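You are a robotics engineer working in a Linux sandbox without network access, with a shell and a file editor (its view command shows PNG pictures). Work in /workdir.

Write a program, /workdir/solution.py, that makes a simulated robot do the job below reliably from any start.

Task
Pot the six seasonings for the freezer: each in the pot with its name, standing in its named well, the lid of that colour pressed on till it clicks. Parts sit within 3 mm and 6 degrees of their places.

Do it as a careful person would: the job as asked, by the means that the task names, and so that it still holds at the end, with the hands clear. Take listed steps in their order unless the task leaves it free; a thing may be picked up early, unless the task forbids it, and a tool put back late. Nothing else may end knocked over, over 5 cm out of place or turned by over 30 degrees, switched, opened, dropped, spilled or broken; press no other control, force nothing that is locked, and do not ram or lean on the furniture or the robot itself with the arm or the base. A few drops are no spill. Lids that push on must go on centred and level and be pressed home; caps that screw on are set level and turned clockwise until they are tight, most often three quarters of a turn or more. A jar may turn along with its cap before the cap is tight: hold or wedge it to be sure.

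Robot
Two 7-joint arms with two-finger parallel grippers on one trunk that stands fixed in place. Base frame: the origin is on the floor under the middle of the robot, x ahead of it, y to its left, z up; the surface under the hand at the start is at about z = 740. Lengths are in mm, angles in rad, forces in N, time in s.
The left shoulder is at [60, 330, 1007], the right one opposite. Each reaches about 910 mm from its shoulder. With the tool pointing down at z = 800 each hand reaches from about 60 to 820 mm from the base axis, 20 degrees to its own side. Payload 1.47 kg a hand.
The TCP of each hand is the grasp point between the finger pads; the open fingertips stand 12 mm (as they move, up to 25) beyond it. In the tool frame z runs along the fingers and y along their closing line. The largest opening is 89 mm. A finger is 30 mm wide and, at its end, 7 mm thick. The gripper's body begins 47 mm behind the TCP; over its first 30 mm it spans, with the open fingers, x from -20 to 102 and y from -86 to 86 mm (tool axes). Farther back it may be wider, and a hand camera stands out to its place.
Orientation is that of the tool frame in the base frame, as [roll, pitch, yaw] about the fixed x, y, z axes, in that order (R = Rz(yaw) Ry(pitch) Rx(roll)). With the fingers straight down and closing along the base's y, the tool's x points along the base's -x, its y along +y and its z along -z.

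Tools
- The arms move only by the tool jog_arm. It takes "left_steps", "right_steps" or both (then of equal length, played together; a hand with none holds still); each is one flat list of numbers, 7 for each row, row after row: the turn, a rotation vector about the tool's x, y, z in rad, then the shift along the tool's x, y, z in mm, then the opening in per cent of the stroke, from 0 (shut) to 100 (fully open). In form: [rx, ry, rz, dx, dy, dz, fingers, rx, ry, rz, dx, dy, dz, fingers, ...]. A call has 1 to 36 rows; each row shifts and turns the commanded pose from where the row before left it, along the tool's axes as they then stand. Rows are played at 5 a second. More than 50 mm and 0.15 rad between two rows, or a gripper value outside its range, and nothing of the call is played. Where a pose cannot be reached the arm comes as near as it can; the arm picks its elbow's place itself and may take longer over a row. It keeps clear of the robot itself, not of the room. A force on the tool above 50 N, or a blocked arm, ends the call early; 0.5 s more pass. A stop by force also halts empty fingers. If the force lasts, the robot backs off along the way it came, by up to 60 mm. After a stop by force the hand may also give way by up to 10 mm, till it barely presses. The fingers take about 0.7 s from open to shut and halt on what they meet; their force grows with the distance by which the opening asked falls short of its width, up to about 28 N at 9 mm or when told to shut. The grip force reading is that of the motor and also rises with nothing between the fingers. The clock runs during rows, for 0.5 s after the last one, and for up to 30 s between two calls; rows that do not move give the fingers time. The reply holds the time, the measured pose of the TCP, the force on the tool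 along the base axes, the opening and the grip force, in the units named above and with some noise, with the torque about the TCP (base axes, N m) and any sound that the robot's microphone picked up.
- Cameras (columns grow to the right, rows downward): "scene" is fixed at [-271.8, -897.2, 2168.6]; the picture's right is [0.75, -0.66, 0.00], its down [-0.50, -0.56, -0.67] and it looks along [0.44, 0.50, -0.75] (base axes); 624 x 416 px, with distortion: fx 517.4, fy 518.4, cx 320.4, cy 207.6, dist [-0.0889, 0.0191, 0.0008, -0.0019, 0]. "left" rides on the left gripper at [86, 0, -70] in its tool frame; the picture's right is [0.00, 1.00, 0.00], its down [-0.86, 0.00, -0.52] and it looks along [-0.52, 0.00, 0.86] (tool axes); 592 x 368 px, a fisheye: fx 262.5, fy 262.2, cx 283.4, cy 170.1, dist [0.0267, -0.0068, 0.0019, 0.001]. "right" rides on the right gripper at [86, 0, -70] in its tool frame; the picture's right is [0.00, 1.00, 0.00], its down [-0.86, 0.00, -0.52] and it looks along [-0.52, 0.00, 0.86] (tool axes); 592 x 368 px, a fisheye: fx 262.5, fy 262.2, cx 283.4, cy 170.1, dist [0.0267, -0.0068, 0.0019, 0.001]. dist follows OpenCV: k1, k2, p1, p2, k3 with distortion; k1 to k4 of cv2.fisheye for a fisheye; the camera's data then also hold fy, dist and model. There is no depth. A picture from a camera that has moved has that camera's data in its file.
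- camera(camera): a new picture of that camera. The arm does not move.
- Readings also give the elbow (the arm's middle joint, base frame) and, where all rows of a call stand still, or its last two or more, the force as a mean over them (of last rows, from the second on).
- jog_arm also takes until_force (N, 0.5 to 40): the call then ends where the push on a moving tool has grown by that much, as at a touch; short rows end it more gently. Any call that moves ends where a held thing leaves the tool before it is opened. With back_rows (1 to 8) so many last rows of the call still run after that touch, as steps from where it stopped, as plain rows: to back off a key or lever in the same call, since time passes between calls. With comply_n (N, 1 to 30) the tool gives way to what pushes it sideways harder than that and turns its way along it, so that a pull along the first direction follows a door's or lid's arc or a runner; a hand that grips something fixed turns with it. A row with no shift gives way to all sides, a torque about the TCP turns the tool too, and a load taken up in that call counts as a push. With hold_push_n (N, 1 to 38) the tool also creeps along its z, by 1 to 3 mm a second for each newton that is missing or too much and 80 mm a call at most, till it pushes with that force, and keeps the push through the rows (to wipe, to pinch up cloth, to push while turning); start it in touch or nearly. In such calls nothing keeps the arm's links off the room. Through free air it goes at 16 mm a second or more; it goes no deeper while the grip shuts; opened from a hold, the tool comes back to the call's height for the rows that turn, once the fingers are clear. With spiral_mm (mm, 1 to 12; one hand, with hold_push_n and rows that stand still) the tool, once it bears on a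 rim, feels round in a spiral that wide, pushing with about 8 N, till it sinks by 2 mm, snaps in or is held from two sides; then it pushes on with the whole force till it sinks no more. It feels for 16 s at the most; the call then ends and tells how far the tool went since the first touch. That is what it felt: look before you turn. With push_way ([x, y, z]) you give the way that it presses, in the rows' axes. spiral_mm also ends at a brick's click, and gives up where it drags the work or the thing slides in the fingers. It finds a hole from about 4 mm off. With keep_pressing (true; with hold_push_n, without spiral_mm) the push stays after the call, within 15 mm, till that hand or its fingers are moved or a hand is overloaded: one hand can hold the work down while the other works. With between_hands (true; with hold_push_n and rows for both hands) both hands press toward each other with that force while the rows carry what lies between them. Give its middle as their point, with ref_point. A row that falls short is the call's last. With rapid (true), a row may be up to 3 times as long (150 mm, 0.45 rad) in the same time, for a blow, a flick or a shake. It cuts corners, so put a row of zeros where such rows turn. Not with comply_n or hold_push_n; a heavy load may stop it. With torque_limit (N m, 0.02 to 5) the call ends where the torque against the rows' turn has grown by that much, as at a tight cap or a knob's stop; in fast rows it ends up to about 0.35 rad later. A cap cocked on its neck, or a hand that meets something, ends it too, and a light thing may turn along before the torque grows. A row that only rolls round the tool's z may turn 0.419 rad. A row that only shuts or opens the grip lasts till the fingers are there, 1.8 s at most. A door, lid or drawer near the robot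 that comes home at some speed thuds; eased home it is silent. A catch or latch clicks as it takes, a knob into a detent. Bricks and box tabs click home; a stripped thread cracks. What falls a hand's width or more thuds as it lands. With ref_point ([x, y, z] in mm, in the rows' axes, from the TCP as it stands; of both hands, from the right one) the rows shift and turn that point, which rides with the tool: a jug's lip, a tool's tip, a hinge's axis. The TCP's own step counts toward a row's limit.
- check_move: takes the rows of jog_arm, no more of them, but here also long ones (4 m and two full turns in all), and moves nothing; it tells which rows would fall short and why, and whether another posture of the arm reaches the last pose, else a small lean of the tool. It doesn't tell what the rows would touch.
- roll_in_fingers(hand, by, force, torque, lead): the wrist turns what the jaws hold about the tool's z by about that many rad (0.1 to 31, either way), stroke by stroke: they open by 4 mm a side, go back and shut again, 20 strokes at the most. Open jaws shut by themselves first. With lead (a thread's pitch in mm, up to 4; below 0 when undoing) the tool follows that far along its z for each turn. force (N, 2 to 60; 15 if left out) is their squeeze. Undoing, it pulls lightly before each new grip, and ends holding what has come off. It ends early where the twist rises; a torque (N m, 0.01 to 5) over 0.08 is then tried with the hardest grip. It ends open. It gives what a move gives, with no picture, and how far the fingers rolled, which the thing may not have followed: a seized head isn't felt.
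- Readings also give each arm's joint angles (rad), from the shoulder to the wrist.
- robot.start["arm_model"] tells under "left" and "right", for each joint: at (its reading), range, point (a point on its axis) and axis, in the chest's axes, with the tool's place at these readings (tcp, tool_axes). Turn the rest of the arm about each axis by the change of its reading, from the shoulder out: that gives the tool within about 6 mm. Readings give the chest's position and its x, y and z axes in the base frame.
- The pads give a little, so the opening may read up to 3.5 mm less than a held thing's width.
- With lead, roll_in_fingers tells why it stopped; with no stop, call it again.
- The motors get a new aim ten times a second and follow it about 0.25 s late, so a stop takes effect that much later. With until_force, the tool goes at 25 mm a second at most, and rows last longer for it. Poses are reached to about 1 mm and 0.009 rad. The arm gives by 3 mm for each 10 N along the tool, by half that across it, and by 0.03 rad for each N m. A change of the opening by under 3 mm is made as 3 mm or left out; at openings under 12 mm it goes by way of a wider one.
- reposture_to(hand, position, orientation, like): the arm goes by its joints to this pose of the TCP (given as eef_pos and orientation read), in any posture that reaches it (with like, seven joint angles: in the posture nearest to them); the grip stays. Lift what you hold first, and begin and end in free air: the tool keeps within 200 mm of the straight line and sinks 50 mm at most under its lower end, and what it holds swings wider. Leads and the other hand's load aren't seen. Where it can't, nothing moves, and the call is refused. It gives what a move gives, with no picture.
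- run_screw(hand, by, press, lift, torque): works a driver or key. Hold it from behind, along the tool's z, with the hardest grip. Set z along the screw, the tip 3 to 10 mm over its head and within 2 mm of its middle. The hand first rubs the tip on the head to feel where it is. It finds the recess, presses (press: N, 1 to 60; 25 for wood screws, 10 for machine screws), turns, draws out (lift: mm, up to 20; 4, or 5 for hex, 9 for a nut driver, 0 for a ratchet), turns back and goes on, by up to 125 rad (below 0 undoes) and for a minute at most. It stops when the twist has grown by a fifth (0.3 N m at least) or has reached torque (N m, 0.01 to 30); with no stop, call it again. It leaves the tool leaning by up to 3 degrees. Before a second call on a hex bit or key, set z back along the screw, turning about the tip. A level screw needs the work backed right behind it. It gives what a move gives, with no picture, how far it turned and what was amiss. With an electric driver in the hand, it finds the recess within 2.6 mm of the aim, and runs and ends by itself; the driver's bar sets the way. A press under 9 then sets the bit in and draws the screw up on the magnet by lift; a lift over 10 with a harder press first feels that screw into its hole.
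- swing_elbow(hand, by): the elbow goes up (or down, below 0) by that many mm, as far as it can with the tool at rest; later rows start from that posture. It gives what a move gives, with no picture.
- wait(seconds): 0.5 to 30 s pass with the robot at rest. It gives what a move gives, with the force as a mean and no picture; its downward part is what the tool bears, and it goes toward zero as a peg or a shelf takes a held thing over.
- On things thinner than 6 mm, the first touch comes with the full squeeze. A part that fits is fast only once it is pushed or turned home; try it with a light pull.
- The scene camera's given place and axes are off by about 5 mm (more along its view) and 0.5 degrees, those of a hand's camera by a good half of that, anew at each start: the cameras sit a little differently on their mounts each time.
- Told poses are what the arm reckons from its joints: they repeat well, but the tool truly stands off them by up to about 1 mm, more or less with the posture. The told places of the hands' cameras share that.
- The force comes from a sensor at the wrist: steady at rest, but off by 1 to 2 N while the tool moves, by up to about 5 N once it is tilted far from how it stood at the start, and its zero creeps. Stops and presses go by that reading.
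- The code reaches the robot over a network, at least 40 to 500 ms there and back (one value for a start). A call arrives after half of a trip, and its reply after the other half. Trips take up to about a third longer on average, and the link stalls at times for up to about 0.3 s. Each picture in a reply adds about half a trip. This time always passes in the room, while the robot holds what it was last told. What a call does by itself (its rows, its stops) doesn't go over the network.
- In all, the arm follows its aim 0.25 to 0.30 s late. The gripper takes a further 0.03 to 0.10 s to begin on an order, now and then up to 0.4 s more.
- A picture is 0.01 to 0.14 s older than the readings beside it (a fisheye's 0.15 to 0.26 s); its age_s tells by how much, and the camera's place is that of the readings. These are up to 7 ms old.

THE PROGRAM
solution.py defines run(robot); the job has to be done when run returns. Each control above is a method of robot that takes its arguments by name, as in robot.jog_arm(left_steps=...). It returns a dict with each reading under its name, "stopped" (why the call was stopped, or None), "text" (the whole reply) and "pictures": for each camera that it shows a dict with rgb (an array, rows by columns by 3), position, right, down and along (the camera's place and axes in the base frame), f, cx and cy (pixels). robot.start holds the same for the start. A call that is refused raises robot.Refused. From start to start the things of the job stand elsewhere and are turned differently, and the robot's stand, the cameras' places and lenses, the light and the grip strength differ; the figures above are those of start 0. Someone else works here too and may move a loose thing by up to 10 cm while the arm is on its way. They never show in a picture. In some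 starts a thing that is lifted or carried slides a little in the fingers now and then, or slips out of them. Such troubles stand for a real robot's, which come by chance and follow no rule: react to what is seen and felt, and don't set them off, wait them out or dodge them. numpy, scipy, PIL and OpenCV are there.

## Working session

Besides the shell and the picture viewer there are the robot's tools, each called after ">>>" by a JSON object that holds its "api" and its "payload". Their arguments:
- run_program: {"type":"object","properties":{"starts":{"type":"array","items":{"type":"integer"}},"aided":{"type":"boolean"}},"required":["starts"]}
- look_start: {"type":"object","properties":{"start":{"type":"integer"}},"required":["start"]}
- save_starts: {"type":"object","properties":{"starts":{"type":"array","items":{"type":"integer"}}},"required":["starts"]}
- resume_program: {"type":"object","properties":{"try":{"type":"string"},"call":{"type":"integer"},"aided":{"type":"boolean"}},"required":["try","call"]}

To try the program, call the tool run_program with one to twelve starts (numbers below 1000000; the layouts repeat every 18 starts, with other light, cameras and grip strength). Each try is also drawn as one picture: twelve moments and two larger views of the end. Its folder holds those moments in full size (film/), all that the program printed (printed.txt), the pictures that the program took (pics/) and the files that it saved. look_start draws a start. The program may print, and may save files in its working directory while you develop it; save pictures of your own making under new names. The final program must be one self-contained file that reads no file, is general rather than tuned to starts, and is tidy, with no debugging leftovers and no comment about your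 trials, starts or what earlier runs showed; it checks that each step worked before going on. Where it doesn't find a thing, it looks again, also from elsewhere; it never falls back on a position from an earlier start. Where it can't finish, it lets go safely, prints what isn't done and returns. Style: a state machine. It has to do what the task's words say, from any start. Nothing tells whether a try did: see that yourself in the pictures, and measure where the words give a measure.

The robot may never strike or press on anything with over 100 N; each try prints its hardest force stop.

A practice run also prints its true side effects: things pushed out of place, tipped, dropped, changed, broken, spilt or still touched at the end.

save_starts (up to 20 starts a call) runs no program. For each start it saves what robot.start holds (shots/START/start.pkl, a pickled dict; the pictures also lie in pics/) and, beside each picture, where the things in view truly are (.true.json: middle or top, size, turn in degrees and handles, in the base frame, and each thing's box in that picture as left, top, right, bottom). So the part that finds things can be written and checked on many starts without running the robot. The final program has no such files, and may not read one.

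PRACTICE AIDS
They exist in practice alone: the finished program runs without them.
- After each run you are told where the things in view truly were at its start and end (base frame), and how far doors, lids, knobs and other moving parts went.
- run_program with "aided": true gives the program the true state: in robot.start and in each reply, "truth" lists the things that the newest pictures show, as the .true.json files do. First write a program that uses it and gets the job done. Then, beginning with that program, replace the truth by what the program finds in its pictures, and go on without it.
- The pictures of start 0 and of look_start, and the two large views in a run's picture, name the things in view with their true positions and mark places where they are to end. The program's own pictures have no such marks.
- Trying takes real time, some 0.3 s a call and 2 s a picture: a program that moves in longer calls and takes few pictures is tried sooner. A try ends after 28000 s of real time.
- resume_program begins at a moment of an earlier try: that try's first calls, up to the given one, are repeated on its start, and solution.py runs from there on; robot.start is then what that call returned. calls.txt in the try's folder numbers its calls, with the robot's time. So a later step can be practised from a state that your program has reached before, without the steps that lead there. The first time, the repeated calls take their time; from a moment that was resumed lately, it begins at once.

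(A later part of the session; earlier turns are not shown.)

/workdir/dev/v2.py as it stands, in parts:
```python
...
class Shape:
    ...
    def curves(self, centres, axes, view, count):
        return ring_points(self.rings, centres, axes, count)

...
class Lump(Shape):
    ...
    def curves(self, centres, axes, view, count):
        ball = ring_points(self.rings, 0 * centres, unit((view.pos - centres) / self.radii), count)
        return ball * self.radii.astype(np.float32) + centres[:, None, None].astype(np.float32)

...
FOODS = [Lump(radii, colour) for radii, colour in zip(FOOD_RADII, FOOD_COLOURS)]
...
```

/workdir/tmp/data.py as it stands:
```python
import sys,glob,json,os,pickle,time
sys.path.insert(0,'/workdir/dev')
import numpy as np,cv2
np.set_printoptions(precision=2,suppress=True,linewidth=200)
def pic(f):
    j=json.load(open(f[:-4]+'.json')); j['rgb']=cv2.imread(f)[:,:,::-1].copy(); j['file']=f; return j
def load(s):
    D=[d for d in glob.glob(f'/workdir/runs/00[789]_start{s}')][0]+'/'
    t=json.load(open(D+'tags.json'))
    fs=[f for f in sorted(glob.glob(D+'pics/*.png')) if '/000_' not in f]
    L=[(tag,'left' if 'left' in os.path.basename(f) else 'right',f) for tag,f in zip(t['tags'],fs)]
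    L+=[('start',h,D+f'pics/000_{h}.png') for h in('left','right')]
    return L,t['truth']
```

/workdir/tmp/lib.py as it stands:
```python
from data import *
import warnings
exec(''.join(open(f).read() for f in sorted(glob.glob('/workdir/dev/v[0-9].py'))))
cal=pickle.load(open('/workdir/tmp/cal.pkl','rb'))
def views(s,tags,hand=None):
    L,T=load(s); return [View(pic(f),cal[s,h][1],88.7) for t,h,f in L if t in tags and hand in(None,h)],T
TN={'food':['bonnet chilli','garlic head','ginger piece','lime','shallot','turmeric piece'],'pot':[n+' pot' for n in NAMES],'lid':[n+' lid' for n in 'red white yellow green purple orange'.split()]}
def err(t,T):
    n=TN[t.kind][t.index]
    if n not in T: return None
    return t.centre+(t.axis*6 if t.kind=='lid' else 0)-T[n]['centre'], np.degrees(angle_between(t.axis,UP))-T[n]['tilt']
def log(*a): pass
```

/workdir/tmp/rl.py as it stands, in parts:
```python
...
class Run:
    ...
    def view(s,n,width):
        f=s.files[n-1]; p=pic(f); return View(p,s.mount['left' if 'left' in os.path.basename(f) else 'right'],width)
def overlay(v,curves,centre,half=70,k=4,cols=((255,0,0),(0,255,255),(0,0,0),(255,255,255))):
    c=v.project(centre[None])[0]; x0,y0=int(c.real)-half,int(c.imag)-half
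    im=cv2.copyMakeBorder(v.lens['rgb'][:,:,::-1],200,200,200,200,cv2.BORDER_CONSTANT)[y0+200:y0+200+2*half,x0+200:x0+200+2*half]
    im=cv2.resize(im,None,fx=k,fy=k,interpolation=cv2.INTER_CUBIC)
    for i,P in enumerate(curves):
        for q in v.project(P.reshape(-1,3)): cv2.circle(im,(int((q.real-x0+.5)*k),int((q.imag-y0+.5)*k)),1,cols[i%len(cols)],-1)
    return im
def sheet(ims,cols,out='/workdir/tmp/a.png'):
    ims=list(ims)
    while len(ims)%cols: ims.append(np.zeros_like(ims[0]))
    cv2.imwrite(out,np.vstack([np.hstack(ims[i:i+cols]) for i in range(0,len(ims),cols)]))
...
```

```bash
cd /workdir && cat dev/v3.py dev/v4.py dev/devdrop.py dev/devlog.py
```

```text
# ---------------------------------------------------------------- the scene

class Scene:
    """Where the rack, board, card and loose things are, and which parts are in their places.

    Uneven are the places where seasonings lay on rings; empty are those where a thing was sought in vain.
    """

    def __init__(self, rack, board, card):
        self.rack, self.board, self.card = rack, board, card
        self.loose, self.placed = {}, set()
        self.uneven, self.empty = [], []

    def goal(self, kind, index):
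        return Thing(kind, index, well_places(self.rack)[index] + UP * (SEATS[kind] - PLATE), UP)

    def things(self, but=()):
        return [thing for thing in [*self.loose.values(), *(self.goal(*key) for key in self.placed)] if thing.key not in but]

    def ground(self, points, margin):
        """The height of the table, board or rack under points, with their edges moved out by a margin."""
        on_board = (np.abs(self.board.to_own(points)[..., :2]) < BOARD_HALF + margin).all(axis=-1)
        on_rack = (np.abs(self.rack.to_own(points)[..., :2] - RACK_MIDDLE) < RACK_HALF + margin).all(axis=-1)
        return np.select([on_rack, on_board], [PLATE, BOARD], TABLE)

    def card_points(self, step, margin):
        """Points of the card's face, as rows from the bottom up."""
        if not self.card:
            return np.zeros((0, 0, 3))
        face = grid(np.array([CARD_HEIGHT / 2, 0, 0]), CARD_HEIGHT / 2, CARD_HALF + margin, step)
        return self.card.to_base(face @ turn([0, CARD_LEAN - np.pi / 2, 0]).T + [-5, 0, TABLE])

    def obstacles(self, but):
        wells = ring_points(WELL_RINGS[:1], well_places(self.rack), np.tile(UP, (len(NAMES), 1)), 20)
        parts = [thing.hull() for thing in self.things(but)] + [wells, self.card_points(15, 8)]
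        return np.concatenate([part.reshape(-1, 3) for part in parts])

    def gaps(self, poses, width, but=()):
        """How near the gripper comes to anything that stands on the ground, at each pose."""
        points = self.obstacles(but)
        points = points[((points > poses.pos.min(axis=0) - 220) & (points < poses.pos.max(axis=0) + 220)).all(axis=1)]
        local = np.moveaxis((points - poses.pos[:, None]) @ poses.rot, -1, 0).astype(np.float32, order='C')
        local[1] = np.abs(local[1])
        gaps = np.full(len(poses.pos), 99.0)
        for low, high in np.concatenate([finger_boxes(width)[::2], BODY_BOXES]).astype(np.float32)[..., None, None]:
            beyond = np.maximum(low - local, local - high)
            apart = np.sqrt(np.square(np.maximum(beyond, 0)).sum(axis=0)) + np.minimum(beyond.max(axis=0), 0)
            gaps = np.minimum(gaps, apart.min(axis=1, initial=99))
        return gaps

    def headroom(self, poses, *widths):
        """How far the gripper's lowest part stays over the ground, at each pose."""
        points = poses.to_base(corners(np.concatenate([*map(finger_boxes, widths), BODY_BOXES])).reshape(-1, 3))
        return (points[..., 2] - self.ground(points, 3)).min(axis=-1)

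    def free_spots(self, key):
        """Places on the board with room to set something down, and that room."""
        spots = self.board.to_base(grid(UP * BOARD, *(BOARD_HALF - 45), 30)).reshape(-1, 3)
        spots = spots[self.ground(spots, 45) == BOARD]
        return spots, length((spots[:, None] - np.array([*self.obstacles([key]), *self.uneven]))[..., :2]).min(axis=1)

    def spots(self, near=None, within=np.inf):
        """Places beside the rack and before the card where a thing may lie."""
        spots = self.board.to_base(grid(UP * BOARD, *(BOARD_HALF + 90), SPOT_STEP)).reshape(-1, 3)
        keep = self.ground(spots, 0) < PLATE
        if self.card:
            own = self.card.to_own(spots)
            keep &= (own[:, 0] < -8) | (np.abs(own[:, 1]) > CARD_HALF + 30)
        return spots[keep if near is None else keep & (length((spots - near)[:, :2]) < within)]

    def rack_spots(self, kind):
        """Places on the rack where a thing may have fallen: on its plate, its wells or its pots."""
        heights = [PLATE] if kind == 'food' else [PLATE, PLATE + 28, RIM + 12]
        return np.concatenate([self.rack.to_base(grid(np.array([*RACK_MIDDLE, height]), *RACK_HALF, SPOT_STEP)).reshape(-1, 3)
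                               for height in heights])

    def fixtures(self):
        """The rack and the card as clouds of points, in pieces that are nearly straight in a picture."""
        rack = [self.rack.to_base(grid(np.array([*RACK_MIDDLE, height]), *RACK_HALF, 15)) for height in (BOARD, PLATE)]
        card = self.card_points(47, 25)[:5]
        return [np.array(rack)] + [card[:, column:column + 2] for column in range(card.shape[1] - 1)]

    def identify(self, views, spots, wanted, on_rack=False):
        """Note where the pictures show wanted things at the spots, clear of the known ones.

        What is plainly seen is taken first and covered up, so that its edges can't pass for more.
        """
        spots = busy_spots(views, spots)
        for least, any_way in ((0.5, False), (0.3, True)):
            for kind, index in [('lid', 0), ('pot', 0)] + [('food', index) for index in (0, 3, 4, 5, 1, 2)]:
                missing = [key for key in wanted if key not in self.loose and key[0] == kind and (kind != 'food' or key[1] == index)]
                if not missing:
                    continue
                for other in self.loose.values():
                    spots = spots[length((spots - other.centre)[:, :2]) > (14 if other.kind == 'food' else 30)]
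                opaque = [other.hull(1.5) for other in self.things() if other.kind != 'pot' or kind == 'pot']
                covered = [view.without(opaque if on_rack else self.fixtures() + opaque) for view in views]
                found = [self.weighed(thing, views) for thing in detect(kind, index, covered, spots, 2 + 2 * len(missing), any_way)]
                for thing in sorted(found, key=lambda thing: -thing.quality):
                    if thing.quality > least and thing.key in missing and thing.key not in self.loose:
                        if not any(clashes(thing, other) for other in self.things()):
                            self.loose[thing.key] = thing

    def weighed(self, thing, views):
        """The thing with its nearest views, and with less credit if it would be sunk or was not there before."""
        sunk = self.ground(thing.centre, -30) - (thing.centre[2] - thing.shape.depth(thing.axis))
        doubt = 0.04 * max(sunk - 4, 0) + 0.12 * sum(length(place - thing.centre) < 12 for place in self.empty)
        views = sorted((view for view in views if view.shows(thing.centre)), key=lambda view: length(view.pos - thing.centre))
        return replace(thing, quality=thing.quality - doubt, views=tuple(views[:4]))


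# ---------------------------------------------------------------- grasps and set-downs

@dataclass
class Plan:
    """A pose for a hand to take or leave a thing at; final where that is the thing's own place."""
    cost: float
    hand: 'Hand'
    pose: Pose
    final: bool = False


def cheapest(plans):
    return min(plans, key=lambda plan: plan.cost)


def width_of(thing):
    widths = {'pot': 53.0, 'lid': 58.0} if thing.upturned else {'pot': 55.0, 'lid': 20.0, 'food': 2 * FOOD_RADII[thing.index][0]}
    return widths[thing.kind]


def pitches_of(thing):
    pitches = UPTURNED_PITCHES if thing.upturned else PITCHES[thing.kind]
    return np.radians(sorted({sign * pitch for pitch in pitches for sign in (1, -1)}))


def grip_on(thing, pitch, aside=0.0):
    """The thing in the tool frame as it is best held: a pot under its rim, a lid by its knob, others by their middle."""
    axis, tips = np.array([np.sin(pitch), 0, -np.cos(pitch)]), UP * finger_reach(width_of(thing))
    if thing.upturned or thing.kind == 'food':
        return replace(thing, centre=tips + [aside, 0, -11], axis=axis)
    centre = -5 * UP - 25 * axis if thing.kind == 'pot' else tips - (2.5 + 15 * abs(axis[0])) * axis
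    return replace(thing, centre=centre, axis=axis)


def poses_for(held, centre, axis, yaw=0.0):
    """The tool's poses, all round, that put a held thing at a place with its axis along another."""
    rots = swing(UP, axis) @ turn((yaw + np.radians(np.arange(0, 360, 15))[:, None]) * UP) @ DOWNWARD @ swing(held.axis, -UP)
    return Pose(centre - rots @ held.centre, rots)


def best_of(scene, hand, poses, width, but, extra=0.0, final=False):
    """The plan with the pose that strains the arm least and leaves most room round the gripper."""
    costs = hand.strain(poses) + extra
    if np.isfinite(costs).any():
        gaps = np.minimum(scene.gaps(poses, width, but), scene.headroom(poses, width) + 10)
        costs = costs + np.square(np.maximum(12 - gaps, 0) / 3)
    return Plan(costs.min(), hand, poses.one(costs.argmin()), final)


def plan_placing(scene, hand, held, goal):
    """The pose that puts a held thing in its place; for a seasoning, just over its pot's rim."""
    width, own = width_of(held) + 15, [held.key, ('pot', held.index)]
    if held.kind != 'food':
        too_steep = angle_between(held.axis, -UP) > DIRECT_PITCH[held.kind]
        return best_of(scene, hand, poses_for(held, goal.centre, UP), width, own, np.inf if too_steep else 0, True)
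    plans = []
    for pitch in pitches_of(held):
        poses = poses_for(replace(held, axis=grip_on(held, pitch).axis), goal.centre, UP)
        tips = poses.to_base(corners(finger_boxes(width_of(held) - 8)).reshape(-1, 3))[..., 2].min(axis=1)
        plans.append(best_of(scene, hand, poses.shifted(UP * (RIM + 3 - tips[:, None])), width, own, 0, True))
    return cheapest(plans)


def plan_resting(scene, hands, hand, held):
    """The pose that sets a held thing on the board, as upright as may be, where a hand can take it on from."""
    spots, room = scene.free_spots(held.key)
    pitch = np.arctan2(held.axis[0], -held.axis[2])
    spare = max(abs(pitch) - MOST_LEAN, 0)
    leaning = replace(held, axis=grip_on(held, pitch - np.sign(pitch) * spare).axis) if spare else held
    rise = UP * held.shape.depth([0, 0, np.cos(spare)])
    goal = scene.goal(*held.key).centre
    onward = np.min([other.stretch(spots + 40 * UP) + other.stretch(goal + 25 * UP) for other in hands], axis=0)
    costs = np.minimum(onward, 30) + np.square(np.maximum(70 - room, 0) / 10) + np.interp(spare, [0, 0.3, 0.6, 2.2], [0, 2, 9, 41])
    costs += length(spots - goal) / 300 + length(spots - hand.aim.pos) / 200
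    likeliest = np.argsort(costs + np.minimum(hand.stretch(spots + 40 * UP), 30))[:4]
    return cheapest(best_of(scene, hand, poses_for(leaning, spots[number] + rise, UP), width_of(held) + 15, [held.key], costs[number] + 10)
                    for number in likeliest)


def plan_set_down(scene, hands, hand, held):
    """Straight to the thing's place if that goes well, else by way of the board."""
    direct = plan_placing(scene, hand, held, scene.goal(*held.key))
    if direct.cost < 12 or held.kind == 'food' and np.isfinite(direct.cost):
        return direct
    return cheapest([direct, plan_resting(scene, hands, hand, held)])


def plan_grasp(scene, hands, thing):
    """The hand and pose to take a thing with, given what it will take to set it down."""
    plans, opening = [], width_of(thing) + 19
    grips = [(pitch, 0) for pitch in pitches_of(thing)]
    if thing.kind == 'food':
        grips += [(pitch, -8 * np.sign(pitch)) for pitch, _ in grips if pitch] + [(0, aside) for aside in (-12, -8, -4, 4, 8, 12)]
    for pitch, aside in grips:
        held = grip_on(thing, pitch, aside)
        poses = poses_for(held, thing.centre, thing.axis, scene.rack.yaw)
        short = np.maximum((1.3 if thing.kind == 'food' else 2.5) - scene.headroom(poses, opening, width_of(thing) - 6), 0)
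        poses = poses.backed(short / np.maximum(-poses.way[:, 2], 0.5))
        extra = np.square(short / 2) + abs(aside) / 2 + np.square(pitch / (0.1 if thing.kind == 'lid' else 0.7)) * (not thing.upturned)
        plans += [(best_of(scene, hand, poses, opening, [thing.key], extra), held) for hand in hands]
    best = Plan(np.inf, hands[0], hands[0].aim)
    for plan, held in sorted(plans, key=lambda pair: pair[0].cost):
        if plan.cost < best.cost:
            onward = plan_set_down(scene, hands, plan.hand, held)
            best = cheapest([best, replace(plan, cost=plan.cost + onward.cost, final=onward.final)])
    return best


# ---------------------------------------------------------------- the arms

class Hindered(Exception):
    """A step did not go as planned."""


class Hand:
    """One arm with its gripper and camera. Twist is the tool's turn against the arm's heading."""

    def __init__(self, robot, name):
        self.robot, self.name, self.side = robot, name, 1 if name == 'left' else -1
        self.shoulder = np.array([60.0, 330.0 * self.side, 1007.0])
        self.reading, self.opening, self.mount = robot.start, STROKE, np.zeros(6)
        self.aim = self.measured
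        self.clicked = False
        self.shunned = []

    @property
    def measured(self):
        angles = self.reading[self.name + '_orientation']
        return Pose(np.array(self.reading[self.name + '_eef_pos'], float), Rotation.from_euler('xyz', angles).as_matrix())

    @property
    def width(self):
        return float(self.reading[self.name + '_width'])

    @property
    def elbow_out(self):
        return abs(self.reading[self.name + '_joint angles'][2]) > 0.9

    @property
    def rest(self):
        return self.pose(np.array([370.0, 480.0 * self.side, 1000.0]), 0.7)

    def heading(self, pos):
        return np.arctan2(pos[..., 1] - self.shoulder[1], pos[..., 0] - self.shoulder[0])

    def twist(self, pose):
        level = swing(pose.way, -UP) @ pose.rot
        yaw = np.arctan2(-level[..., 1, 0], -level[..., 0, 0])
        return (self.side * (yaw - self.heading(pose.pos)) + 0.1) % (2 * np.pi) - 0.1

    def pose(self, pos, twist, way=-UP):
        return Pose(pos, swing(-UP, way) @ turn(UP * (self.heading(pos) + self.side * twist)) @ DOWNWARD)

    def stretch(self, pos, way=-UP):
        """The cost of having the wrist far out, or close to either shoulder; infinite out of reach."""
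        outward = (pos - self.shoulder) * [1, 1, 0]
        wrist = pos - 247 * way - 76 * unit(outward - way * (outward * way).sum(axis=-1, keepdims=True)) - self.shoulder
        near = np.minimum(length(wrist), length((wrist + [0, 2 * self.shoulder[1], 0])[..., :2]) - 30)
        far = length(wrist + UP * np.maximum(CARRY - pos[..., 2:], 0))
        costs = np.square(np.maximum(far - 570, 0) / 25) + np.square(np.maximum(260 - near, 0) / 40)
        return np.where((far < 626) & (near > 180), costs, np.inf)

    def strain(self, poses):
        """The cost of poses to this arm: stretch, lean, turn of the wrist, and nearness to failed ones."""
        twist, lean = self.twist(poses), angle_between(poses.way, -UP)
        costs = self.stretch(poses.pos, poses.way) + np.square(lean / 0.4) + 0.25 * np.abs(twist - self.twist(self.aim))
        costs += 2 * np.maximum(np.abs(twist - 3.1) - 2.3, 0)
        for failed in self.shunned:
            alike = np.einsum('...ij,ij', poses.rot, failed.rot) > 2.7
            costs += 15 * (alike & (length(poses.pos - failed.pos) < 40))
        return np.where((np.abs(twist - 3.1) < 2.7) & (lean < MOST_LEAN + 0.1), costs, np.inf)

    def trace(self, goals, step=45.0, bend=0.145, start=None):
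        """The poses of a way through goals, at most a step and a bend apart, with a pause at each goal."""
        poses = [start or self.aim]
        for goal in goals:
            ends = [np.array([*pose.pos, self.twist(pose), *pose.way]) for pose in (poses[-1], goal)]
            count = max(length(goal.pos - poses[-1].pos) / step, 1)
            while True:
                leg = [self.pose(row[:3], row[3], unit(row[4:])) for row in np.linspace(*ends, int(np.ceil(count)) + 1)]
                most = max(Rotation.from_matrix(a.rot.T @ b.rot).magnitude() for a, b in zip(leg, leg[1:]))
                if most <= bend:
                    break
                count = max(np.ceil(count) + 1, np.ceil(count) * most / bend)
            poses += [*leg[1:], goal]
        return poses[1:]

    def rows(self, poses):
        rows = [[*Rotation.from_matrix(a.rot.T @ b.rot).as_rotvec(), *((b.pos - a.pos) @ a.rot), 100 * self.opening / STROKE]
                for a, b in zip([self.aim, *poses], poses)]
        return {self.name + '_steps': np.ravel(rows).tolist()}

    def play(self, poses, **how):
        """Jog through poses. Tells whether the arm was stopped on the way."""
        for start in range(0, len(poses), 36):
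            self.reading = self.robot.jog_arm(**self.rows(poses[start:start + 36]), **how)
            self.aim = poses[start:start + 36][-1]
            self.clicked |= any(line.startswith('heard') and ('snap' in line or 'click' in line) for line in self.reading['text'].splitlines())
            log('   jog', self.name, len(poses), how, self.aim.pos, 'err', self.measured.pos - self.aim.pos, 'F', self.reading[self.name + '_contact_force'], 'w', self.width, 't', self.reading['t'], extra(self.reading))  #DEV
            turned = Rotation.from_matrix(self.aim.rot.T @ self.measured.rot).magnitude() > 0.015
            if turned or how or self.reading['stopped'] or length(self.aim.pos - self.measured.pos) > 1.0:
                self.aim = Pose(self.measured.pos, self.measured.rot if turned else self.aim.rot)
            if self.reading['stopped']:
                return True
        return False

    def reaches(self, goals):
        poses = self.trace(goals, 90.0, 0.4)
        verdict = self.robot.check_move(**self.rows(poses))['text']
        log('   check', self.name, self.reading[self.name + '_joint angles'], verdict[:300]) if 'every row' not in verdict else None  #DEV
        return 'every row' in verdict

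    def move(self, *goals):
        """Go through free air, and end at the last goal."""
        for attempt in range(2):
            if self.play(self.trace(goals[-1:] if attempt else goals)):
                raise Hindered(self.reading['stopped'].split(';')[0])
            miss = length(self.measured.pos - goals[-1].pos)
            if miss < 2.5:
                return
            if miss > 40:
                break
        raise Hindered('the arm fell short')

    def feel(self, goal, gently=8.0):
        """Go straight toward a goal till the tool touches something. Tells whether it did."""
        share = max(1 - gently / length(goal.pos - self.aim.pos), 0)
        near = Pose(self.aim.pos + share * (goal.pos - self.aim.pos), goal.rot)
        return self.play(self.trace([near], 15.0)[:-1] + self.trace([goal], 2.5, start=near), until_force=5)

    def press(self, force, **how):
        self.play([self.aim] * 4, hold_push_n=force, push_way=(-UP @ self.aim.rot).tolist(), **how)

    def grip(self, opening):
        self.opening = min(opening, STROKE)
        self.play([self.aim] * 2)

    def reposture(self, goal):
        """Go by the joints into the plain posture, elbow up, that reaches a pose. Tells whether there is a way."""
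        like = [-self.side * self.heading(goal.pos), 0.3, 0, 1.7, 0, 1.2, self.twist(goal) - np.pi]
        try:
            self.reading = self.robot.reposture_to(hand=self.name, position=goal.pos.tolist(), like=np.array(like).tolist(),
                                                   orientation=Rotation.from_matrix(goal.rot).as_euler('xyz').tolist())
        except self.robot.Refused:
            log('   reposture refused', self.name, goal.pos)  #DEV
            return False
        self.aim = goal
        log('   reposture', self.name, goal.pos, 'err', self.measured.pos - goal.pos, self.reading[self.name + '_joint angles'], extra(self.reading))  #DEV
        if self.reading['stopped'] or length(self.measured.pos - goal.pos) > 5:
            self.aim = self.measured
            raise Hindered('the arm did not change its posture')
        return True

    def picture(self):
        reply = self.robot.camera(camera=self.name)
        note_truth(reply)  #DEV
        return reply['pictures'][self.name]

    def look(self):
        return View(self.picture(), self.mount, self.width)

    def viewpoint(self, pos, yaw):
        """A pose with the fingers down, as near to a place and a turn as the arm comfortably goes."""
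        outward = (pos - self.shoulder) * [1, 1, 0]
        far = np.sqrt(615 ** 2 - (pos[2] + 247 - self.shoulder[2]) ** 2) + 76
        pos = pos + outward * (np.clip(length(outward), 270, far) / length(outward) - 1)
        return self.pose(pos, np.clip(yaw - self.side * self.heading(pos), 0.4, 5.7))


# drop test
_rng = np.random.default_rng()
_dropped, _armed = set(), [None]
_carry, _play = Job.carry, Hand.play
def carry(self):
    if self.key not in _dropped and self.key[0] in DROP_KINDS and _rng.random() < DROP_CHANCE: _armed[0] = self.key
    _dropped.add(self.key)
    try: return _carry(self)
    finally: _armed[0] = None
def play(self, poses, **how):
    if not _armed[0] or len(poses) < 7 or self.opening > 0: return _play(self, poses, **how)
    key, _armed[0] = _armed[0], None
    k = int(_rng.integers(2, min(len(poses), 33) - 1)); part = poses[:k + 3]
    rows = np.reshape(self.rows(part)[self.name + '_steps'], (-1, 7)); rows[k:, 6] = min(100, 100 * (self.width + 22) / STROKE)
    self.reading = self.robot.jog_arm(**{self.name + '_steps': rows.ravel().tolist()}); self.aim = part[-1]
    log('   DROP', name_of(*key), 'row', k, 'of', len(poses), 'at', poses[k].pos, extra(self.reading))
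    _play(self, [self.aim] * 2); self.reading['stopped'] = 'dropped on purpose'
    return True
Job.carry, Hand.play = carry, play


# dev
import time
np.set_printoptions(precision=2, suppress=True, linewidth=250)
TRUTH = {}
TN = {'food': ['bonnet chilli', 'garlic head', 'ginger piece', 'lime', 'shallot', 'turmeric piece'], 'pot': [n + ' pot' for n in NAMES], 'lid': [n + ' lid' for n in 'red white yellow green purple orange'.split()]}
NPIC = [0]
def log(*a):
    with open('log.txt', 'a') as f: f.write(' '.join(map(str, a)) + '\n')
def extra(r):
    return [l[:160] for l in r['text'].split('\n') if not l.startswith(('left', 'right', 'chest', 't:'))]
def note_truth(r):
    for t in r.get('truth', []): TRUTH[t['name']] = t
    NPIC[0] += 1; log('   PIC', NPIC[0], 'cpu', round(time.process_time()))
def show(t):
    s = f'{name_of(*t.key)} {t.centre.round(1)} tilt {np.degrees(angle_between(t.axis, UP)):.0f} q {t.quality:.2f}'
    T = TRUTH.get(TN[t.kind][t.index])
    if T: s += f" <err {(t.centre + (t.axis * 6 if t.kind == 'lid' else 0) - T['centre']).round(1)} tilt {T['tilt']}>"
    return s
```

```bash
cd /workdir && cat tmp/rl.py tmp/lg.sh tmp/ed.py && sed -n 605,640p runs/019_start0/log.txt | cut -c1-220
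```

```text
from lib import *
import re
class Run:
    def __init__(s,name):
        s.d=f'/workdir/runs/{name}/'; s.log=open(s.d+'log.txt').read().split('\n')
        s.files=[f for f in sorted(glob.glob(s.d+'pics/*.png'),key=lambda f:int(os.path.basename(f).split('_')[0])) if '/000_' not in f]
        m=[np.array(re.search(r'\[(.*?)\]',l).group(1).split(),float)/[1,1,1,1e3,1e3,1e3] for l in s.log if l.startswith('   mount')]
        s.mount={'left':m[-2],'right':m[-1]}
    def view(s,n,width):
        f=s.files[n-1]; p=pic(f); return View(p,s.mount['left' if 'left' in os.path.basename(f) else 'right'],width)
def overlay(v,curves,centre,half=70,k=4,cols=((255,0,0),(0,255,255),(0,0,0),(255,255,255))):
    c=v.project(centre[None])[0]; x0,y0=int(c.real)-half,int(c.imag)-half
    im=cv2.copyMakeBorder(v.lens['rgb'][:,:,::-1],200,200,200,200,cv2.BORDER_CONSTANT)[y0+200:y0+200+2*half,x0+200:x0+200+2*half]
    im=cv2.resize(im,None,fx=k,fy=k,interpolation=cv2.INTER_CUBIC)
    for i,P in enumerate(curves):
        for q in v.project(P.reshape(-1,3)): cv2.circle(im,(int((q.real-x0+.5)*k),int((q.imag-y0+.5)*k)),1,cols[i%len(cols)],-1)
    return im
def sheet(ims,cols,out='/workdir/tmp/a.png'):
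    ims=list(ims)
    while len(ims)%cols: ims.append(np.zeros_like(ims[0]))
    cv2.imwrite(out,np.vstack([np.hstack(ims[i:i+cols]) for i in range(0,len(ims),cols)]))
def flats(l): return [Flat(*map(float,f)) for f in re.findall(r'Flat\(x=(?:np.float\d+\()?([-\d.e]+)\)?, y=(?:np.float\d+\()?([-\d.e]+)\)?, yaw=(?:np.float\d+\()?([-\d.e]+)\)?\)',l)]
def keyof(s):
    w=s.split(); return None if w[0]=='None' else (w[1] if len(w)>1 else 'food',NAMES.index(w[0]))
def moments(r):
    """for each picture: n, state, key, scene, width"""
    sc=None; st=key=None; w={'left':88.7,'right':88.7}
    for l in r.log:
        if l.startswith('   scene'): f=flats(l)+[None]; sc=Scene(*f[:3])
        elif re.match('[a-z]',l):
            s2,k2=l.split(' ',1)
            if st=='verify' and s2=='choose': sc.placed.add(key)
            st,key=s2,keyof(k2)
        elif l.startswith('   rack'):
            a=np.array(re.search(r'\[(.*?)\]',l).group(1).split(),float)
            if float(l.split()[-1])>0.3: sc.rack=Flat(a[0],a[1],np.radians(a[2]))
        elif l.startswith('   jog'): w[l.split()[1]]=float(re.search(r' w ([\d.]+)',l).group(1))
        elif l.startswith('   PIC') and sc:
            n=int(l.split()[1]); yield n,st,key,sc,w['left' if 'left' in os.path.basename(r.files[n-1]) else 'right']
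def runs(*pre): return sorted(d for d in os.listdir('/workdir/runs') if d.startswith(pre))
# lg.sh run startpattern nlines [filter]
f=/workdir/runs/$1/log.txt; n=$(grep -n "$2" $f | head -1 | cut -d: -f1); tail -n +$n $f | grep -vE "${4:-xxxx}" | sed -E "s/'push_way.*\}//; s/\[\"stopped in row.*changed by.*/STOP/; s/\{'until_force': 5\}/UF/; s/ +/ /g" | cut -c1-230 | head -$3
class F:
    def __init__(s,n): s.p=f'/workdir/dev/v{n}.py'; s.s=open(s.p).read()
    def rep(s,a,b):
        assert s.s.count(a)==1,(s.s.count(a),a); s.s=s.s.replace(a,b); open(s.p,'w').write(s.s); return s
    def between(s,a,b,new):
        assert s.s.count(a)==1,(s.s.count(a),a); i=s.s.index(a); j=s.s.index(b,i+len(a)); s.s=s.s[:i]+new+s.s[j:]; open(s.p,'w').write(s.s); return s
carry ginger
   plan left 0.0 True [540.94 -44.6  845.84] [ 0.  0. -1.] 2.49
   DROP ginger row 7 of 10 at [562.93 -11.96 890.  ] ['heard: thud']
   jog left 2 {} [540.94 -44.6  890.  ] err [ 0.16  0.1  -0.3 ] F [0.8, 0.0, -0.4] w 0.0 t 654.0 []
!! dropped on purpose
recover ginger
search_near ginger
   jog left 2 {} [540.94 -44.6  890.  ] err [ 0.16  0.1  -0.4 ] F [0.8, 0.0, -0.3] w 88.7 t 655.6 []
   jog left 9 {} [522.12  35.2  930.  ] err [0.38 0.7  0.2 ] F [0.7, -0.3, -0.2] w 88.7 t 658.2 []
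   PIC 86 cpu 90
   jog left 13 {} [577.12   0.2  920.  ] err [ 0.58 -0.4   0.8 ] F [0.8, -0.1, -0.1] w 88.7 t 661.8 []
   PIC 87 cpu 90
   jog left 14 {} [597.12  60.2  930.  ] err [-0.22  0.4  -0.4 ] F [0.7, -0.2, 0.0] w 88.7 t 665.7 []
   PIC 88 cpu 90
   rack [490.6   44.58   1.83] 0.67
   found ginger [554.    6.6 777.3] tilt 0 q 0.59 <err [1.  1.6 1.3] tilt 156>
approach ginger
   plan right 17.1 True [552.87  10.46 794.05] [ 0.  0. -1.] 1.88
   jog left 26 {} [ 370.  480. 1000.] err [-0.4 -0.5 -0.6] F [0.5, 0.0, -0.3] w 88.7 t 674.1 []
   jog right 15 {} [552.87  10.46 869.05] err [ 0.13 -0.46  0.15] F [-0.6, -0.3, -0.5] w 49.1 t 677.9 []
   PIC 89 cpu 92
   alone ginger [553.    9.3 777.8] tilt 0 q 0.19 <err [-0.   4.3  1.8] tilt 156> joint ginger [553.5   7.3 775.8] tilt 0 q 0.26 <err [ 0.5  2.3 -0.2] tilt 156>
!! it is no longer where it was seen
recover ginger
   jog right 2 {} [552.87  10.46 890.  ] err [ 0.73 -0.06  0.5 ] F [-0.8, -0.3, -0.4] w 49.1 t 679.2 []
search_near ginger
   jog right 2 {} [552.87  10.46 890.  ] err [ 0.43 -0.26  0.2 ] F [-0.5, -0.2, -0.3] w 88.7 t 680.7 []
   jog right 3 {} [496.53 -15.02 930.  ] err [-0.13 -0.08  0.3 ] F [-0.4, -0.2, -0.3] w 88.7 t 682.1 []
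   PIC 90 cpu 92
   jog right 13 {} [551.53  19.98 920.  ] err [ 0.07 -0.18  0.6 ] F [-0.3, -0.2, -0.8] w 88.7 t 685.7 []
   PIC 91 cpu 92
   jog right 14 {} [571.53 -40.02 930.  ] err [ 0.27 -0.18  0.9 ] F [-0.7, -0.2, -0.5] w 88.7 t 689.4 []
   PIC 92 cpu 92
   rack [490.88  42.46   1.75] 0.7
   found False
   jog right 3 {} [538.21  25.89 890.  ] err [0.09 0.11 0.3 ] F [-0.6, -0.2, -0.5] w 88.7 t 692.7 []
```

```bash
cd /workdir/tmp && cat lib.py | head -30; cat > q1.py <<'E'
from rl import *
r=Run('019_start0'); c=np.array([553,5,776.])
ims=[]
for n,w in ((86,88.7),(87,88.7),(88,88.7),(89,49.1),(90,88.7),(91,88.7)):
    v=r.view(n,w); ims.append(overlay(v,[FOODS[2].curves(c[None],None,v,24)],c,half=55,k=3))
sheet(ims,3)
E
python q1.py
```

```text
from data import *
import warnings
exec(''.join(open(f).read() for f in sorted(glob.glob('/workdir/dev/v[0-9].py'))))
cal=pickle.load(open('/workdir/tmp/cal.pkl','rb'))
def views(s,tags,hand=None):
    L,T=load(s); return [View(pic(f),cal[s,h][1],88.7) for t,h,f in L if t in tags and hand in(None,h)],T
TN={'food':['bonnet chilli','garlic head','ginger piece','lime','shallot','turmeric piece'],'pot':[n+' pot' for n in NAMES],'lid':[n+' lid' for n in 'red white yellow green purple orange'.split()]}
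def err(t,T):
    n=TN[t.kind][t.index]
    if n not in T: return None
    return t.centre+(t.axis*6 if t.kind=='lid' else 0)-T[n]['centre'], np.degrees(angle_between(t.axis,UP))-T[n]['tilt']
def log(*a): pass
```

View /workdir/tmp/a.png

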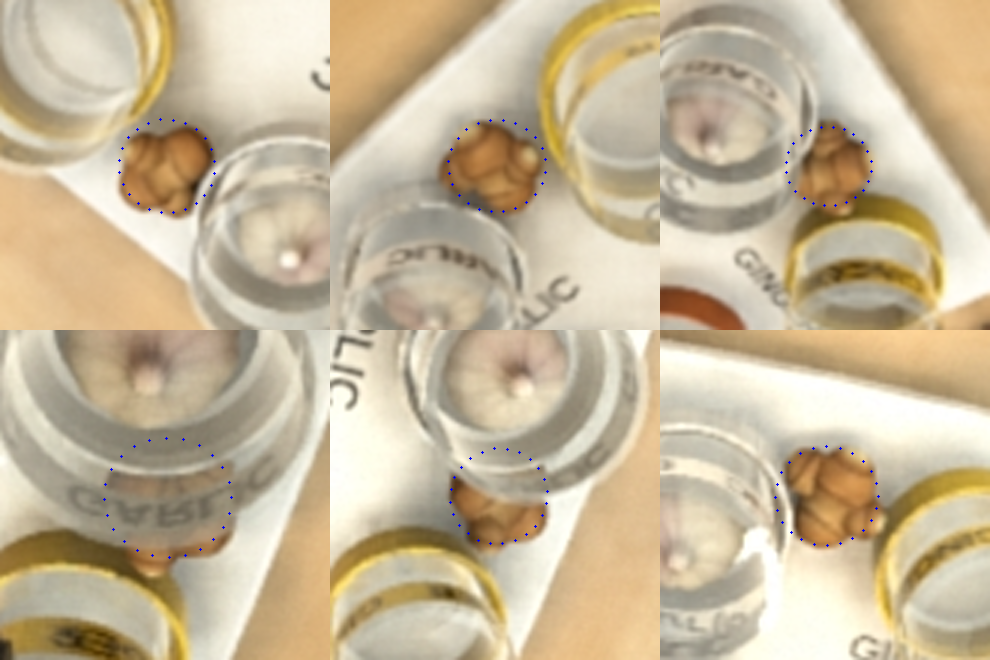

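```bash
cd /workdir && sed -n '163,262p' runs/019_start3/log.txt | grep -vE "PIC|check|^recover" | sed -E "s/'push_way.*\}//; s/\[\"stopped in row.*changed by.*/STOP/; s/\{'until_force': 5\}/UF/; s/ +/ /g" | grep -vE "jog (left|right) [0-9]+ \{\} .* w (88.7|74)" | cut -c1-200 | head -60
```

```text
 DROP ginger pot row 9 of 14 at [471.77 74.65 890. ] []
 jog left 2 {} [465.55 -10.96 890. ] err [-0.75 -0.14 -0.8 ] F [-0.1, -0.1, -0.5] w 0.0 t 212.1 []
!! dropped on purpose
search_near ginger pot
 jog left 2 {} [464.8 -11.1 889.2] err [ 0. -0.1 0. ] F [-0.1, -0.1, -0.4] w 88.8 t 213.9 []
 jog left 25 {} [412.28 86.8 930. ] err [-0.48 -0.4 -0.3 ] F [-0.1, 0.0, -0.5] w 88.8 t 220.1 []
 jog left 13 {} [467.28 51.8 920. ] err [ 0.42 -0.4 -0.3 ] F [-0.1, -0.3, -0.5] w 88.8 t 224.3 []
 jog left 14 {} [487.28 111.8 930. ] err [-0.58 0.1 0.2 ] F [-0.1, -0.3, -0.6] w 88.8 t 228.7 []
 rack [408.65 29.96 3.57] 0.84
 found ginger pot [463.6 -50.7 792.3] tilt 174 q 0.43 <err [-90.4 -92.7 15.3] tilt 180>
approach ginger pot
 plan left 53.7 False [460.12 -54.31 802.04] [ 0.32 0.33 -0.89] 1.65
 jog left 27 {} [436.1 -78.73 868.76] err [-0.7 -0.47 0.24] F [-0.1, -0.3, -0.6] w 71.5 t 246.9 []
 alone ginger pot [461.1 -58.4 792.3] tilt 175 q 0.37 <err [ -92.9 -100.4 15.3] tilt 180> joint ginger pot [460.6 -54. 788.3] tilt 178 q 0.50 <err [-93.4 -96. 11.3] tilt 180>
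grasp ginger pot
 plan left 53.7 False [457.95 -59.24 798.19] [ 0.23 0.46 -0.86] 1.91
 jog left 3 {} [440.58 -93.57 862.57] err [-0.68 -0.43 -0.17] F [-0.1, -0.3, -0.5] w 71.5 t 250.1 []
 jog left 10 UF [457.95 -59.24 798.19] err [-0.25 -0.36 0.01] F [-0.3, -0.3, -0.6] w 71.5 t 254.7 []
 jog left 2 {} [457.7 -59.6 798.2] err [ 0. -0.3 0. ] F [0.0, -0.2, 0.2] w 60.8 t 256.3 []
 jog left 2 {} [457.7 -59.6 798.2] err [ 0. -0.3 0.1] F [-0.1, -0.4, -0.5] w 72.8 t 257.8 []
!! the fingers did not shut on it
 jog left 4 {} [457.7 -59.6 890. ] err [0. 0.2 0.5] F [-0.3, -0.3, -0.7] w 72.8 t 259.5 []
search_near ginger pot
 jog left 2 {} [457.7 -59.6 890. ] err [0. 0.1 0.4] F [-0.3, -0.3, -0.6] w 88.8 t 260.9 []
 jog left 5 {} [406.14 -72.38 930. ] err [-0.64 -0.22 0. ] F [-0.1, -0.2, -0.6] w 88.8 t 263.1 []
 jog left 13 {} [ 461.14 -107.38 920. ] err [-0.34 -0.02 0.2 ] F [-0.3, -0.2, -0.7] w 88.8 t 267.4 []
 jog left 14 {} [481.14 -47.38 930. ] err [-0.14 0.28 1.2 ] F [-0.1, -0.3, -0.7] w 88.8 t 271.9 []
 rack [408.64 30.1 3.62] 0.81
 found ginger pot [460.7 -55.7 787.3] tilt 178 q 0.42 <err [-93.3 -97.7 10.3] tilt 180>
approach ginger pot
 plan right 55.9 False [467.79 -56.85 798.59] [-0.53 0.09 -0.84] 3.84
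 jog left 30 {} [ 370. 480. 1000.] err [-0.1 -0.7 0.3] F [0.0, -0.2, -0.6] w 88.8 t 289.4 []
 jog right 21 {} [507.6 -63.38 861.82] err [-1. -0.62 -0.92] F [-0.5, 0.2, 0.2] w 72.0 t 294.8 []
 alone ginger pot [463. -58.7 792.8] tilt 174 q 0.40 <err [ -91. -100.7 15.8] tilt 180> joint ginger pot [461.4 -59.2 792. ] tilt 175 q 0.48 <err [ -92.6 -101.2 15. ] tilt 180>
grasp ginger pot
 plan right 57.4 False [467.55 -61.77 800.71] [-0.56 0.23 -0.8 ] 4.04
 jog right 3 {} [509.51 -79.19 860.39] err [-0.41 0.59 0.21] F [-0.4, 0.2, 0.1] w 72.0 t 298.2 []
 jog right 10 UF [467.55 -61.77 800.71] err [-0.05 -0.13 -0.01] F [-0.1, 0.2, 0.2] w 72.0 t 302.8 []
 jog right 2 {} [467.5 -61.9 800.7] err [1.6 2. 1.5] F [1.6, 2.8, 2.5] w 60.5 t 304.2 []
 jog right 2 {} [469.1 -59.9 802.2] err [0. 0. 0.] F [-0.3, 0.4, 0.3] w 72.0 t 306.1 []
!! the fingers did not shut on it
 jog right 3 {} [469.1 -59.9 890. ] err [-1.7 -1.2 -1.8] F [-0.6, 0.4, -0.1] w 72.0 t 307.6 []
 jog right 2 {} [469.1 -59.9 890. ] err [-0.4 -0.4 -0.1] F [-0.5, 0.2, -0.1] w 72.0 t 308.8 []
search_near ginger pot
 jog right 2 {} [469.1 -59.9 890. ] err [-0.4 -0.5 -0.1] F [-0.5, 0.2, 0.1] w 88.8 t 310.3 []
 jog right 24 {} [440.67 -55.68 930. ] err [-0.27 0.58 0.4 ] F [-0.3, 0.0, 0.2] w 88.8 t 316.3 []
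 jog right 13 {} [495.67 -20.68 920. ] err [ 0.03 -0.12 0.4 ] F [0.3, 0.2, -0.1] w 88.8 t 320.6 []
 jog right 14 {} [515.67 -80.68 930. ] err [-0.27 -0.12 0.7 ] F [0.0, -0.2, 0.1] w 88.8 t 324.9 []
 rack [407.51 30.56 3.77] 0.75
 found ginger pot [460.2 -54.7 787.3] tilt 180 q 0.38 <err [-93.8 -96.7 10.3] tilt 180>
approach ginger pot
 plan right 53.5 False [466.53 -57.48 797.86] [-0.5 0.22 -0.84] 4.15
 jog right 8 {} [504.22 -73.94 860.57] err [ 0.48 -0.66 1.03] F [-0.3, 0.2, 0.2] w 72.0 t 338.3 []
 alone ginger pot [458.9 -56. 790.3] tilt 175 q 0.34 <err [-95.1 -98. 13.3] tilt 180> joint ginger pot [459.3 -55.6 790.4] tilt 175 q 0.44 <err [-94.7 -97.6 13.4] tilt 180>
grasp ginger pot
 plan left 53.2 False [454.42 -58.69 799.99] [ 0.44 0.27 -0.86] 1.19
 jog right 23 {} [ 370. -480. 1000.] err [-0.4 1.2 1. ] F [0.1, 0.3, 0.3] w 72.0 t 345.5 []
 jog left 16 {} [421.68 -79.25 864.26] err [-0.28 -0.65 -0.06] F [-0.4, -0.2, -0.6] w 72.8 t 350.0 []
 jog left 10 UF [454.42 -58.69 799.99] err [ 0.18 -0.81 -0.09] F [-0.4, -0.2, -0.6] w 72.8 t 354.5 []
 jog left 2 {} [454.6 -59.5 799.9] err [-0.5 -0.5 0.1] F [-1.3, -1.9, 0.4] w 61.1 t 356.2 []
```

```bash
cd /workdir && grep -n "scene" runs/019_start2/log.txt | cut -c1-330; sed -n '698,782p' runs/019_start2/log.txt | grep -vE "PIC|check|^recover" | sed -E "s/'push_way.*\}//; s/\[\"stopped in row.*changed by.*/STOP/; s/\{'until_force': 5\}/UF/; s/ +/ /g" | grep -vE "jog (left|right) [0-9]+ \{\} .* w (88|74)" | cut -c1-200 | head -50
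```

```text
45:   scene Flat(x=np.float64(463.2399668440233), y=np.float64(-49.22276000377352), yaw=np.float64(3.263562180507969)) Flat(x=np.float64(548.4759237677467), y=np.float64(-36.18477462563464), yaw=np.float64(-0.017453292519943295)) Flat(x=np.float64(799.846990558812), y=np.float64(-378.2326963366412), yaw=np.float64(0.087266462599
 verify ginger [412.7 35.6 788.9] tilt 0 q 0.53 <err [0.7 1.6 7.9] tilt 12> [6.4 3.21 2.92] [3.]
 share 1.0
choose ginger
approach turmeric
 plan right 8.7 True [ 720.44 -286.54 770.09] [ 0.4 -0.06 -0.91] 3.35
 jog right 21 {} [ 690.23 -282.28 838.61] err [-0.53 0.28 -0.71] F [-0.3, 0.0, 0.4] w 46.7 t 987.6 []
 alone turmeric [ 719.4 -285.3 748.2] tilt 0 q 0.53 <err [-0.6 -1.3 -2.8] tilt 32> joint turmeric [ 719.2 -285.9 751.7] tilt 0 q 0.52 <err [-0.8 -1.9 0.7] tilt 32>
grasp turmeric
 plan right 9.3 True [ 715.7 -285.4 770.21] [ 0.58 -0.08 -0.81] 3.35
 jog right 3 {} [ 672.05 -279.25 830.89] err [-0.75 0.95 -0.29] F [-0.3, 0.1, 0.6] w 46.7 t 990.3 []
 jog right 10 UF [ 715.7 -285.4 770.21] err [-6.4 1.1 9.19] F [-1.4, 0.2, 2.0] w 46.7 t 994.1 STOP
!! the fingers met something
 jog right 4 {} [ 709.3 -284.3 890. ] err [ 0.2 -0.3 0.4] F [-0.4, -0.2, 0.3] w 46.7 t 995.7 []
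search_near turmeric
 found turmeric [ 719. -286.2 751.3] tilt 0 q 0.59 <err [-1. -2.2 0.3] tilt 32>
approach turmeric
 plan right 25.1 True [ 715.19 -285.71 770.21] [ 0.58 -0.08 -0.81] 3.35
 jog right 12 {} [ 671.54 -279.55 830.89] err [-0.14 0.35 -0.69] F [-0.3, 0.1, 0.5] w 46.7 t 1015.9 []
 alone turmeric [ 719.4 -286.1 748.1] tilt 0 q 0.53 <err [-0.6 -2.1 -2.9] tilt 32> joint turmeric [ 718.9 -286.2 750.9] tilt 0 q 0.62 <err [-1.1 -2.2 -0.1] tilt 32>
grasp turmeric
 plan right 25.6 True [ 714.82 -285.59 770.21] [ 0.58 -0.08 -0.81] 3.35
 jog right 2 {} [ 671.17 -279.43 830.89] err [ 0.23 0.23 -0.49] F [-0.2, 0.1, 0.5] w 46.7 t 1018.5 []
 jog right 10 UF [ 714.82 -285.59 770.21] err [-7.42 0.69 9.49] F [-0.3, 0.3, 0.4] w 46.7 t 1022.3 STOP
!! the fingers met something
 jog right 4 {} [ 707.4 -284.9 890. ] err [ 0.1 0.8 -0.1] F [-0.3, 0.1, 0.2] w 47.2 t 1024.0 []
search_near turmeric
 found turmeric [ 718.4 -286.3 751.3] tilt 0 q 0.61 <err [-1.6 -2.3 0.3] tilt 32>
approach turmeric
 plan right 45.5 True [ 718.4 -286.32 778.14] [ 0. 0. -1.] 4.66
 jog right 5 {} [ 718.4 -286.32 853.14] err [-0.3 0.12 -0.74] F [0.1, 0.2, 0.5] w 46.7 t 1042.2 []
 alone turmeric [ 717.8 -283.8 748.8] tilt 0 q 0.55 <err [-2.2 0.2 -2.2] tilt 32> joint turmeric [ 717.7 -286.3 752.4] tilt 0 q 0.65 <err [-2.3 -2.3 1.4] tilt 32>
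grasp turmeric
 plan right 38.4 True [ 717.73 -286.31 778.14] [ 0. 0. -1.] 4.66
 jog right 2 {} [ 717.73 -286.31 853.14] err [ 0.37 0.01 -0.74] F [-0.1, 0.0, 0.4] w 46.7 t 1044.8 []
 jog right 10 UF [ 717.73 -286.31 778.14] err [-0.33 0.21 -0.84] F [-0.3, 0.0, 0.4] w 46.7 t 1049.3 []
 jog right 2 {} [ 717.4 -286.1 777.3] err [-0.1 0. 0.2] F [-0.2, -0.1, 0.6] w 0.0 t 1051.0 []
 jog right 2 {} [ 717.4 -286.1 777.3] err [ 1.2 -0.2 2.4] F [-0.4, -0.4, 3.7] w 47.2 t 1052.7 []
!! the fingers did not shut on it
 jog right 4 {} [ 718.6 -286.3 890. ] err [-1. 0.2 -1.9] F [-0.3, 0.0, 0.2] w 46.7 t 1054.5 []
search_near turmeric
 found turmeric [ 740.9 -286.7 748.9] tilt 0 q 0.60 <err [-0.1 -1.7 0.9] tilt 4>
approach turmeric
 plan right 8.9 True [ 740.86 -286.71 766.14] [ 0. 0. -1.] 0.47
 jog right 27 {} [ 740.86 -286.71 841.14] err [-0.76 -0.29 1.86] F [-0.2, 0.0, -0.2] w 46.7 t 1080.1 []
 alone turmeric [ 741.4 -285.9 748.2] tilt 0 q 0.55 <err [ 0.4 -0.9 0.2] tilt 4> joint turmeric [ 741.4 -286.2 748.2] tilt 0 q 0.64 <err [ 0.4 -1.2 0.2] tilt 4>
grasp turmeric
 plan right 9.6 True [ 741.35 -286.23 766.14] [ 0. 0. -1.] 0.47
 jog right 2 {} [ 741.35 -286.23 841.14] err [ 0.45 0.83 -0.64] F [0.0, 0.0, -0.1] w 46.7 t 1082.8 []
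 jog right 10 UF [ 741.35 -286.23 766.14] err [-0.25 -0.37 0.26] F [-0.1, 0.1, 0.1] w 46.7 t 1087.3 []
 jog right 2 {} [ 741.1 -286.6 766.4] err [0. 0. 0.2] F [-0.1, 0.2, 0.1] w 27.5 t 1088.8 []
```

```bash
cd /workdir/tmp && sed -n '820,836p' ../runs/019_start9/log.txt | grep -E "DROP|PIC|found|rack" | cut -c1-160;  sed -n '78,96p' ../runs/019_start14/log.txt | grep -E "DROP|PIC|found|rack" | cut -c1-160; sed -n '163,176p' ../runs/019_start3/log.txt | grep -E "DROP|PIC|found|rack" | cut -c1-160;  sed -n '395,440p' ../runs/019_start3/log.txt | grep -E "DROP|PIC|found|rack|alone" | cut -c1-200
```

```text
   DROP turmeric row 7 of 13 at [430.37 161.3  890.  ] []
   PIC 139 cpu 210
   PIC 140 cpu 210
   PIC 141 cpu 210
   rack [400.39  90.6   -1.63] 0.66
   found False
   PIC 142 cpu 212
   DROP turmeric pot row 12 of 14 at [441.54 -56.24 890.  ] []
   PIC 20 cpu 36
   PIC 21 cpu 36
   PIC 22 cpu 36
   rack [485.89  33.66   0.65] 0.85
   found False
   PIC 23 cpu 47
   DROP ginger pot row 9 of 14 at [471.77  74.65 890.  ] []
   PIC 30 cpu 54
   PIC 31 cpu 54
   PIC 32 cpu 54
   rack [408.65  29.96   3.57] 0.84
   found ginger pot [463.6 -50.7 792.3] tilt 174 q 0.43 <err [-90.4 -92.7  15.3] tilt 180>
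   DROP turmeric pot row 6 of 12 at [302.67  96.99 890.  ] ['heard: thud']
   PIC 69 cpu 125
   PIC 70 cpu 125
   PIC 71 cpu 125
   rack [408.61  29.23   3.49] 0.72
   found turmeric pot [354.6 -54.5 805.1] tilt 176 q 0.38 <err [ -11.4 -295.5  779.1] tilt 87>
   PIC 72 cpu 133
   alone turmeric pot [359.3 -62.8 804.8] tilt 174 q 0.26 <err [  -6.7 -303.8  778.8] tilt 87> joint turmeric pot [355.6 -57.8 801.6] tilt 174 q 0.34 <err [ -10.4 -298.8  775.6] tilt 87>
   PIC 73 cpu 133
   PIC 74 cpu 134
   PIC 75 cpu 134
   rack [408.2   30.33   3.49] 0.73
   found turmeric pot [366.3 -61.7 787.6] tilt 179 q 0.52 <err [   0.3 -302.7  761.6] tilt 87>
   PIC 76 cpu 143
   alone turmeric pot [371.8 -55.8 787.7] tilt 177 q 0.34 <err [   5.8 -296.8  761.7] tilt 87> joint turmeric pot [366.3 -62.  788.7] tilt 180 q 0.48 <err [   0.3 -303.   762.7] tilt 87>
```

```bash
cd /workdir/tmp && cat > q2.py <<'E'
from rl import *
ims=[]
for name,ns in (('019_start9',(139,141)),('019_start14',(20,22)),('019_start3',(30,32))):
    r=Run(name)
    for n in ns: ims.append(np.ascontiguousarray(r.view(n,88.7).rgb[:330,40:560,::-1]))
sheet(ims,2)
E
python q2.py
```

```text
(no output)
```

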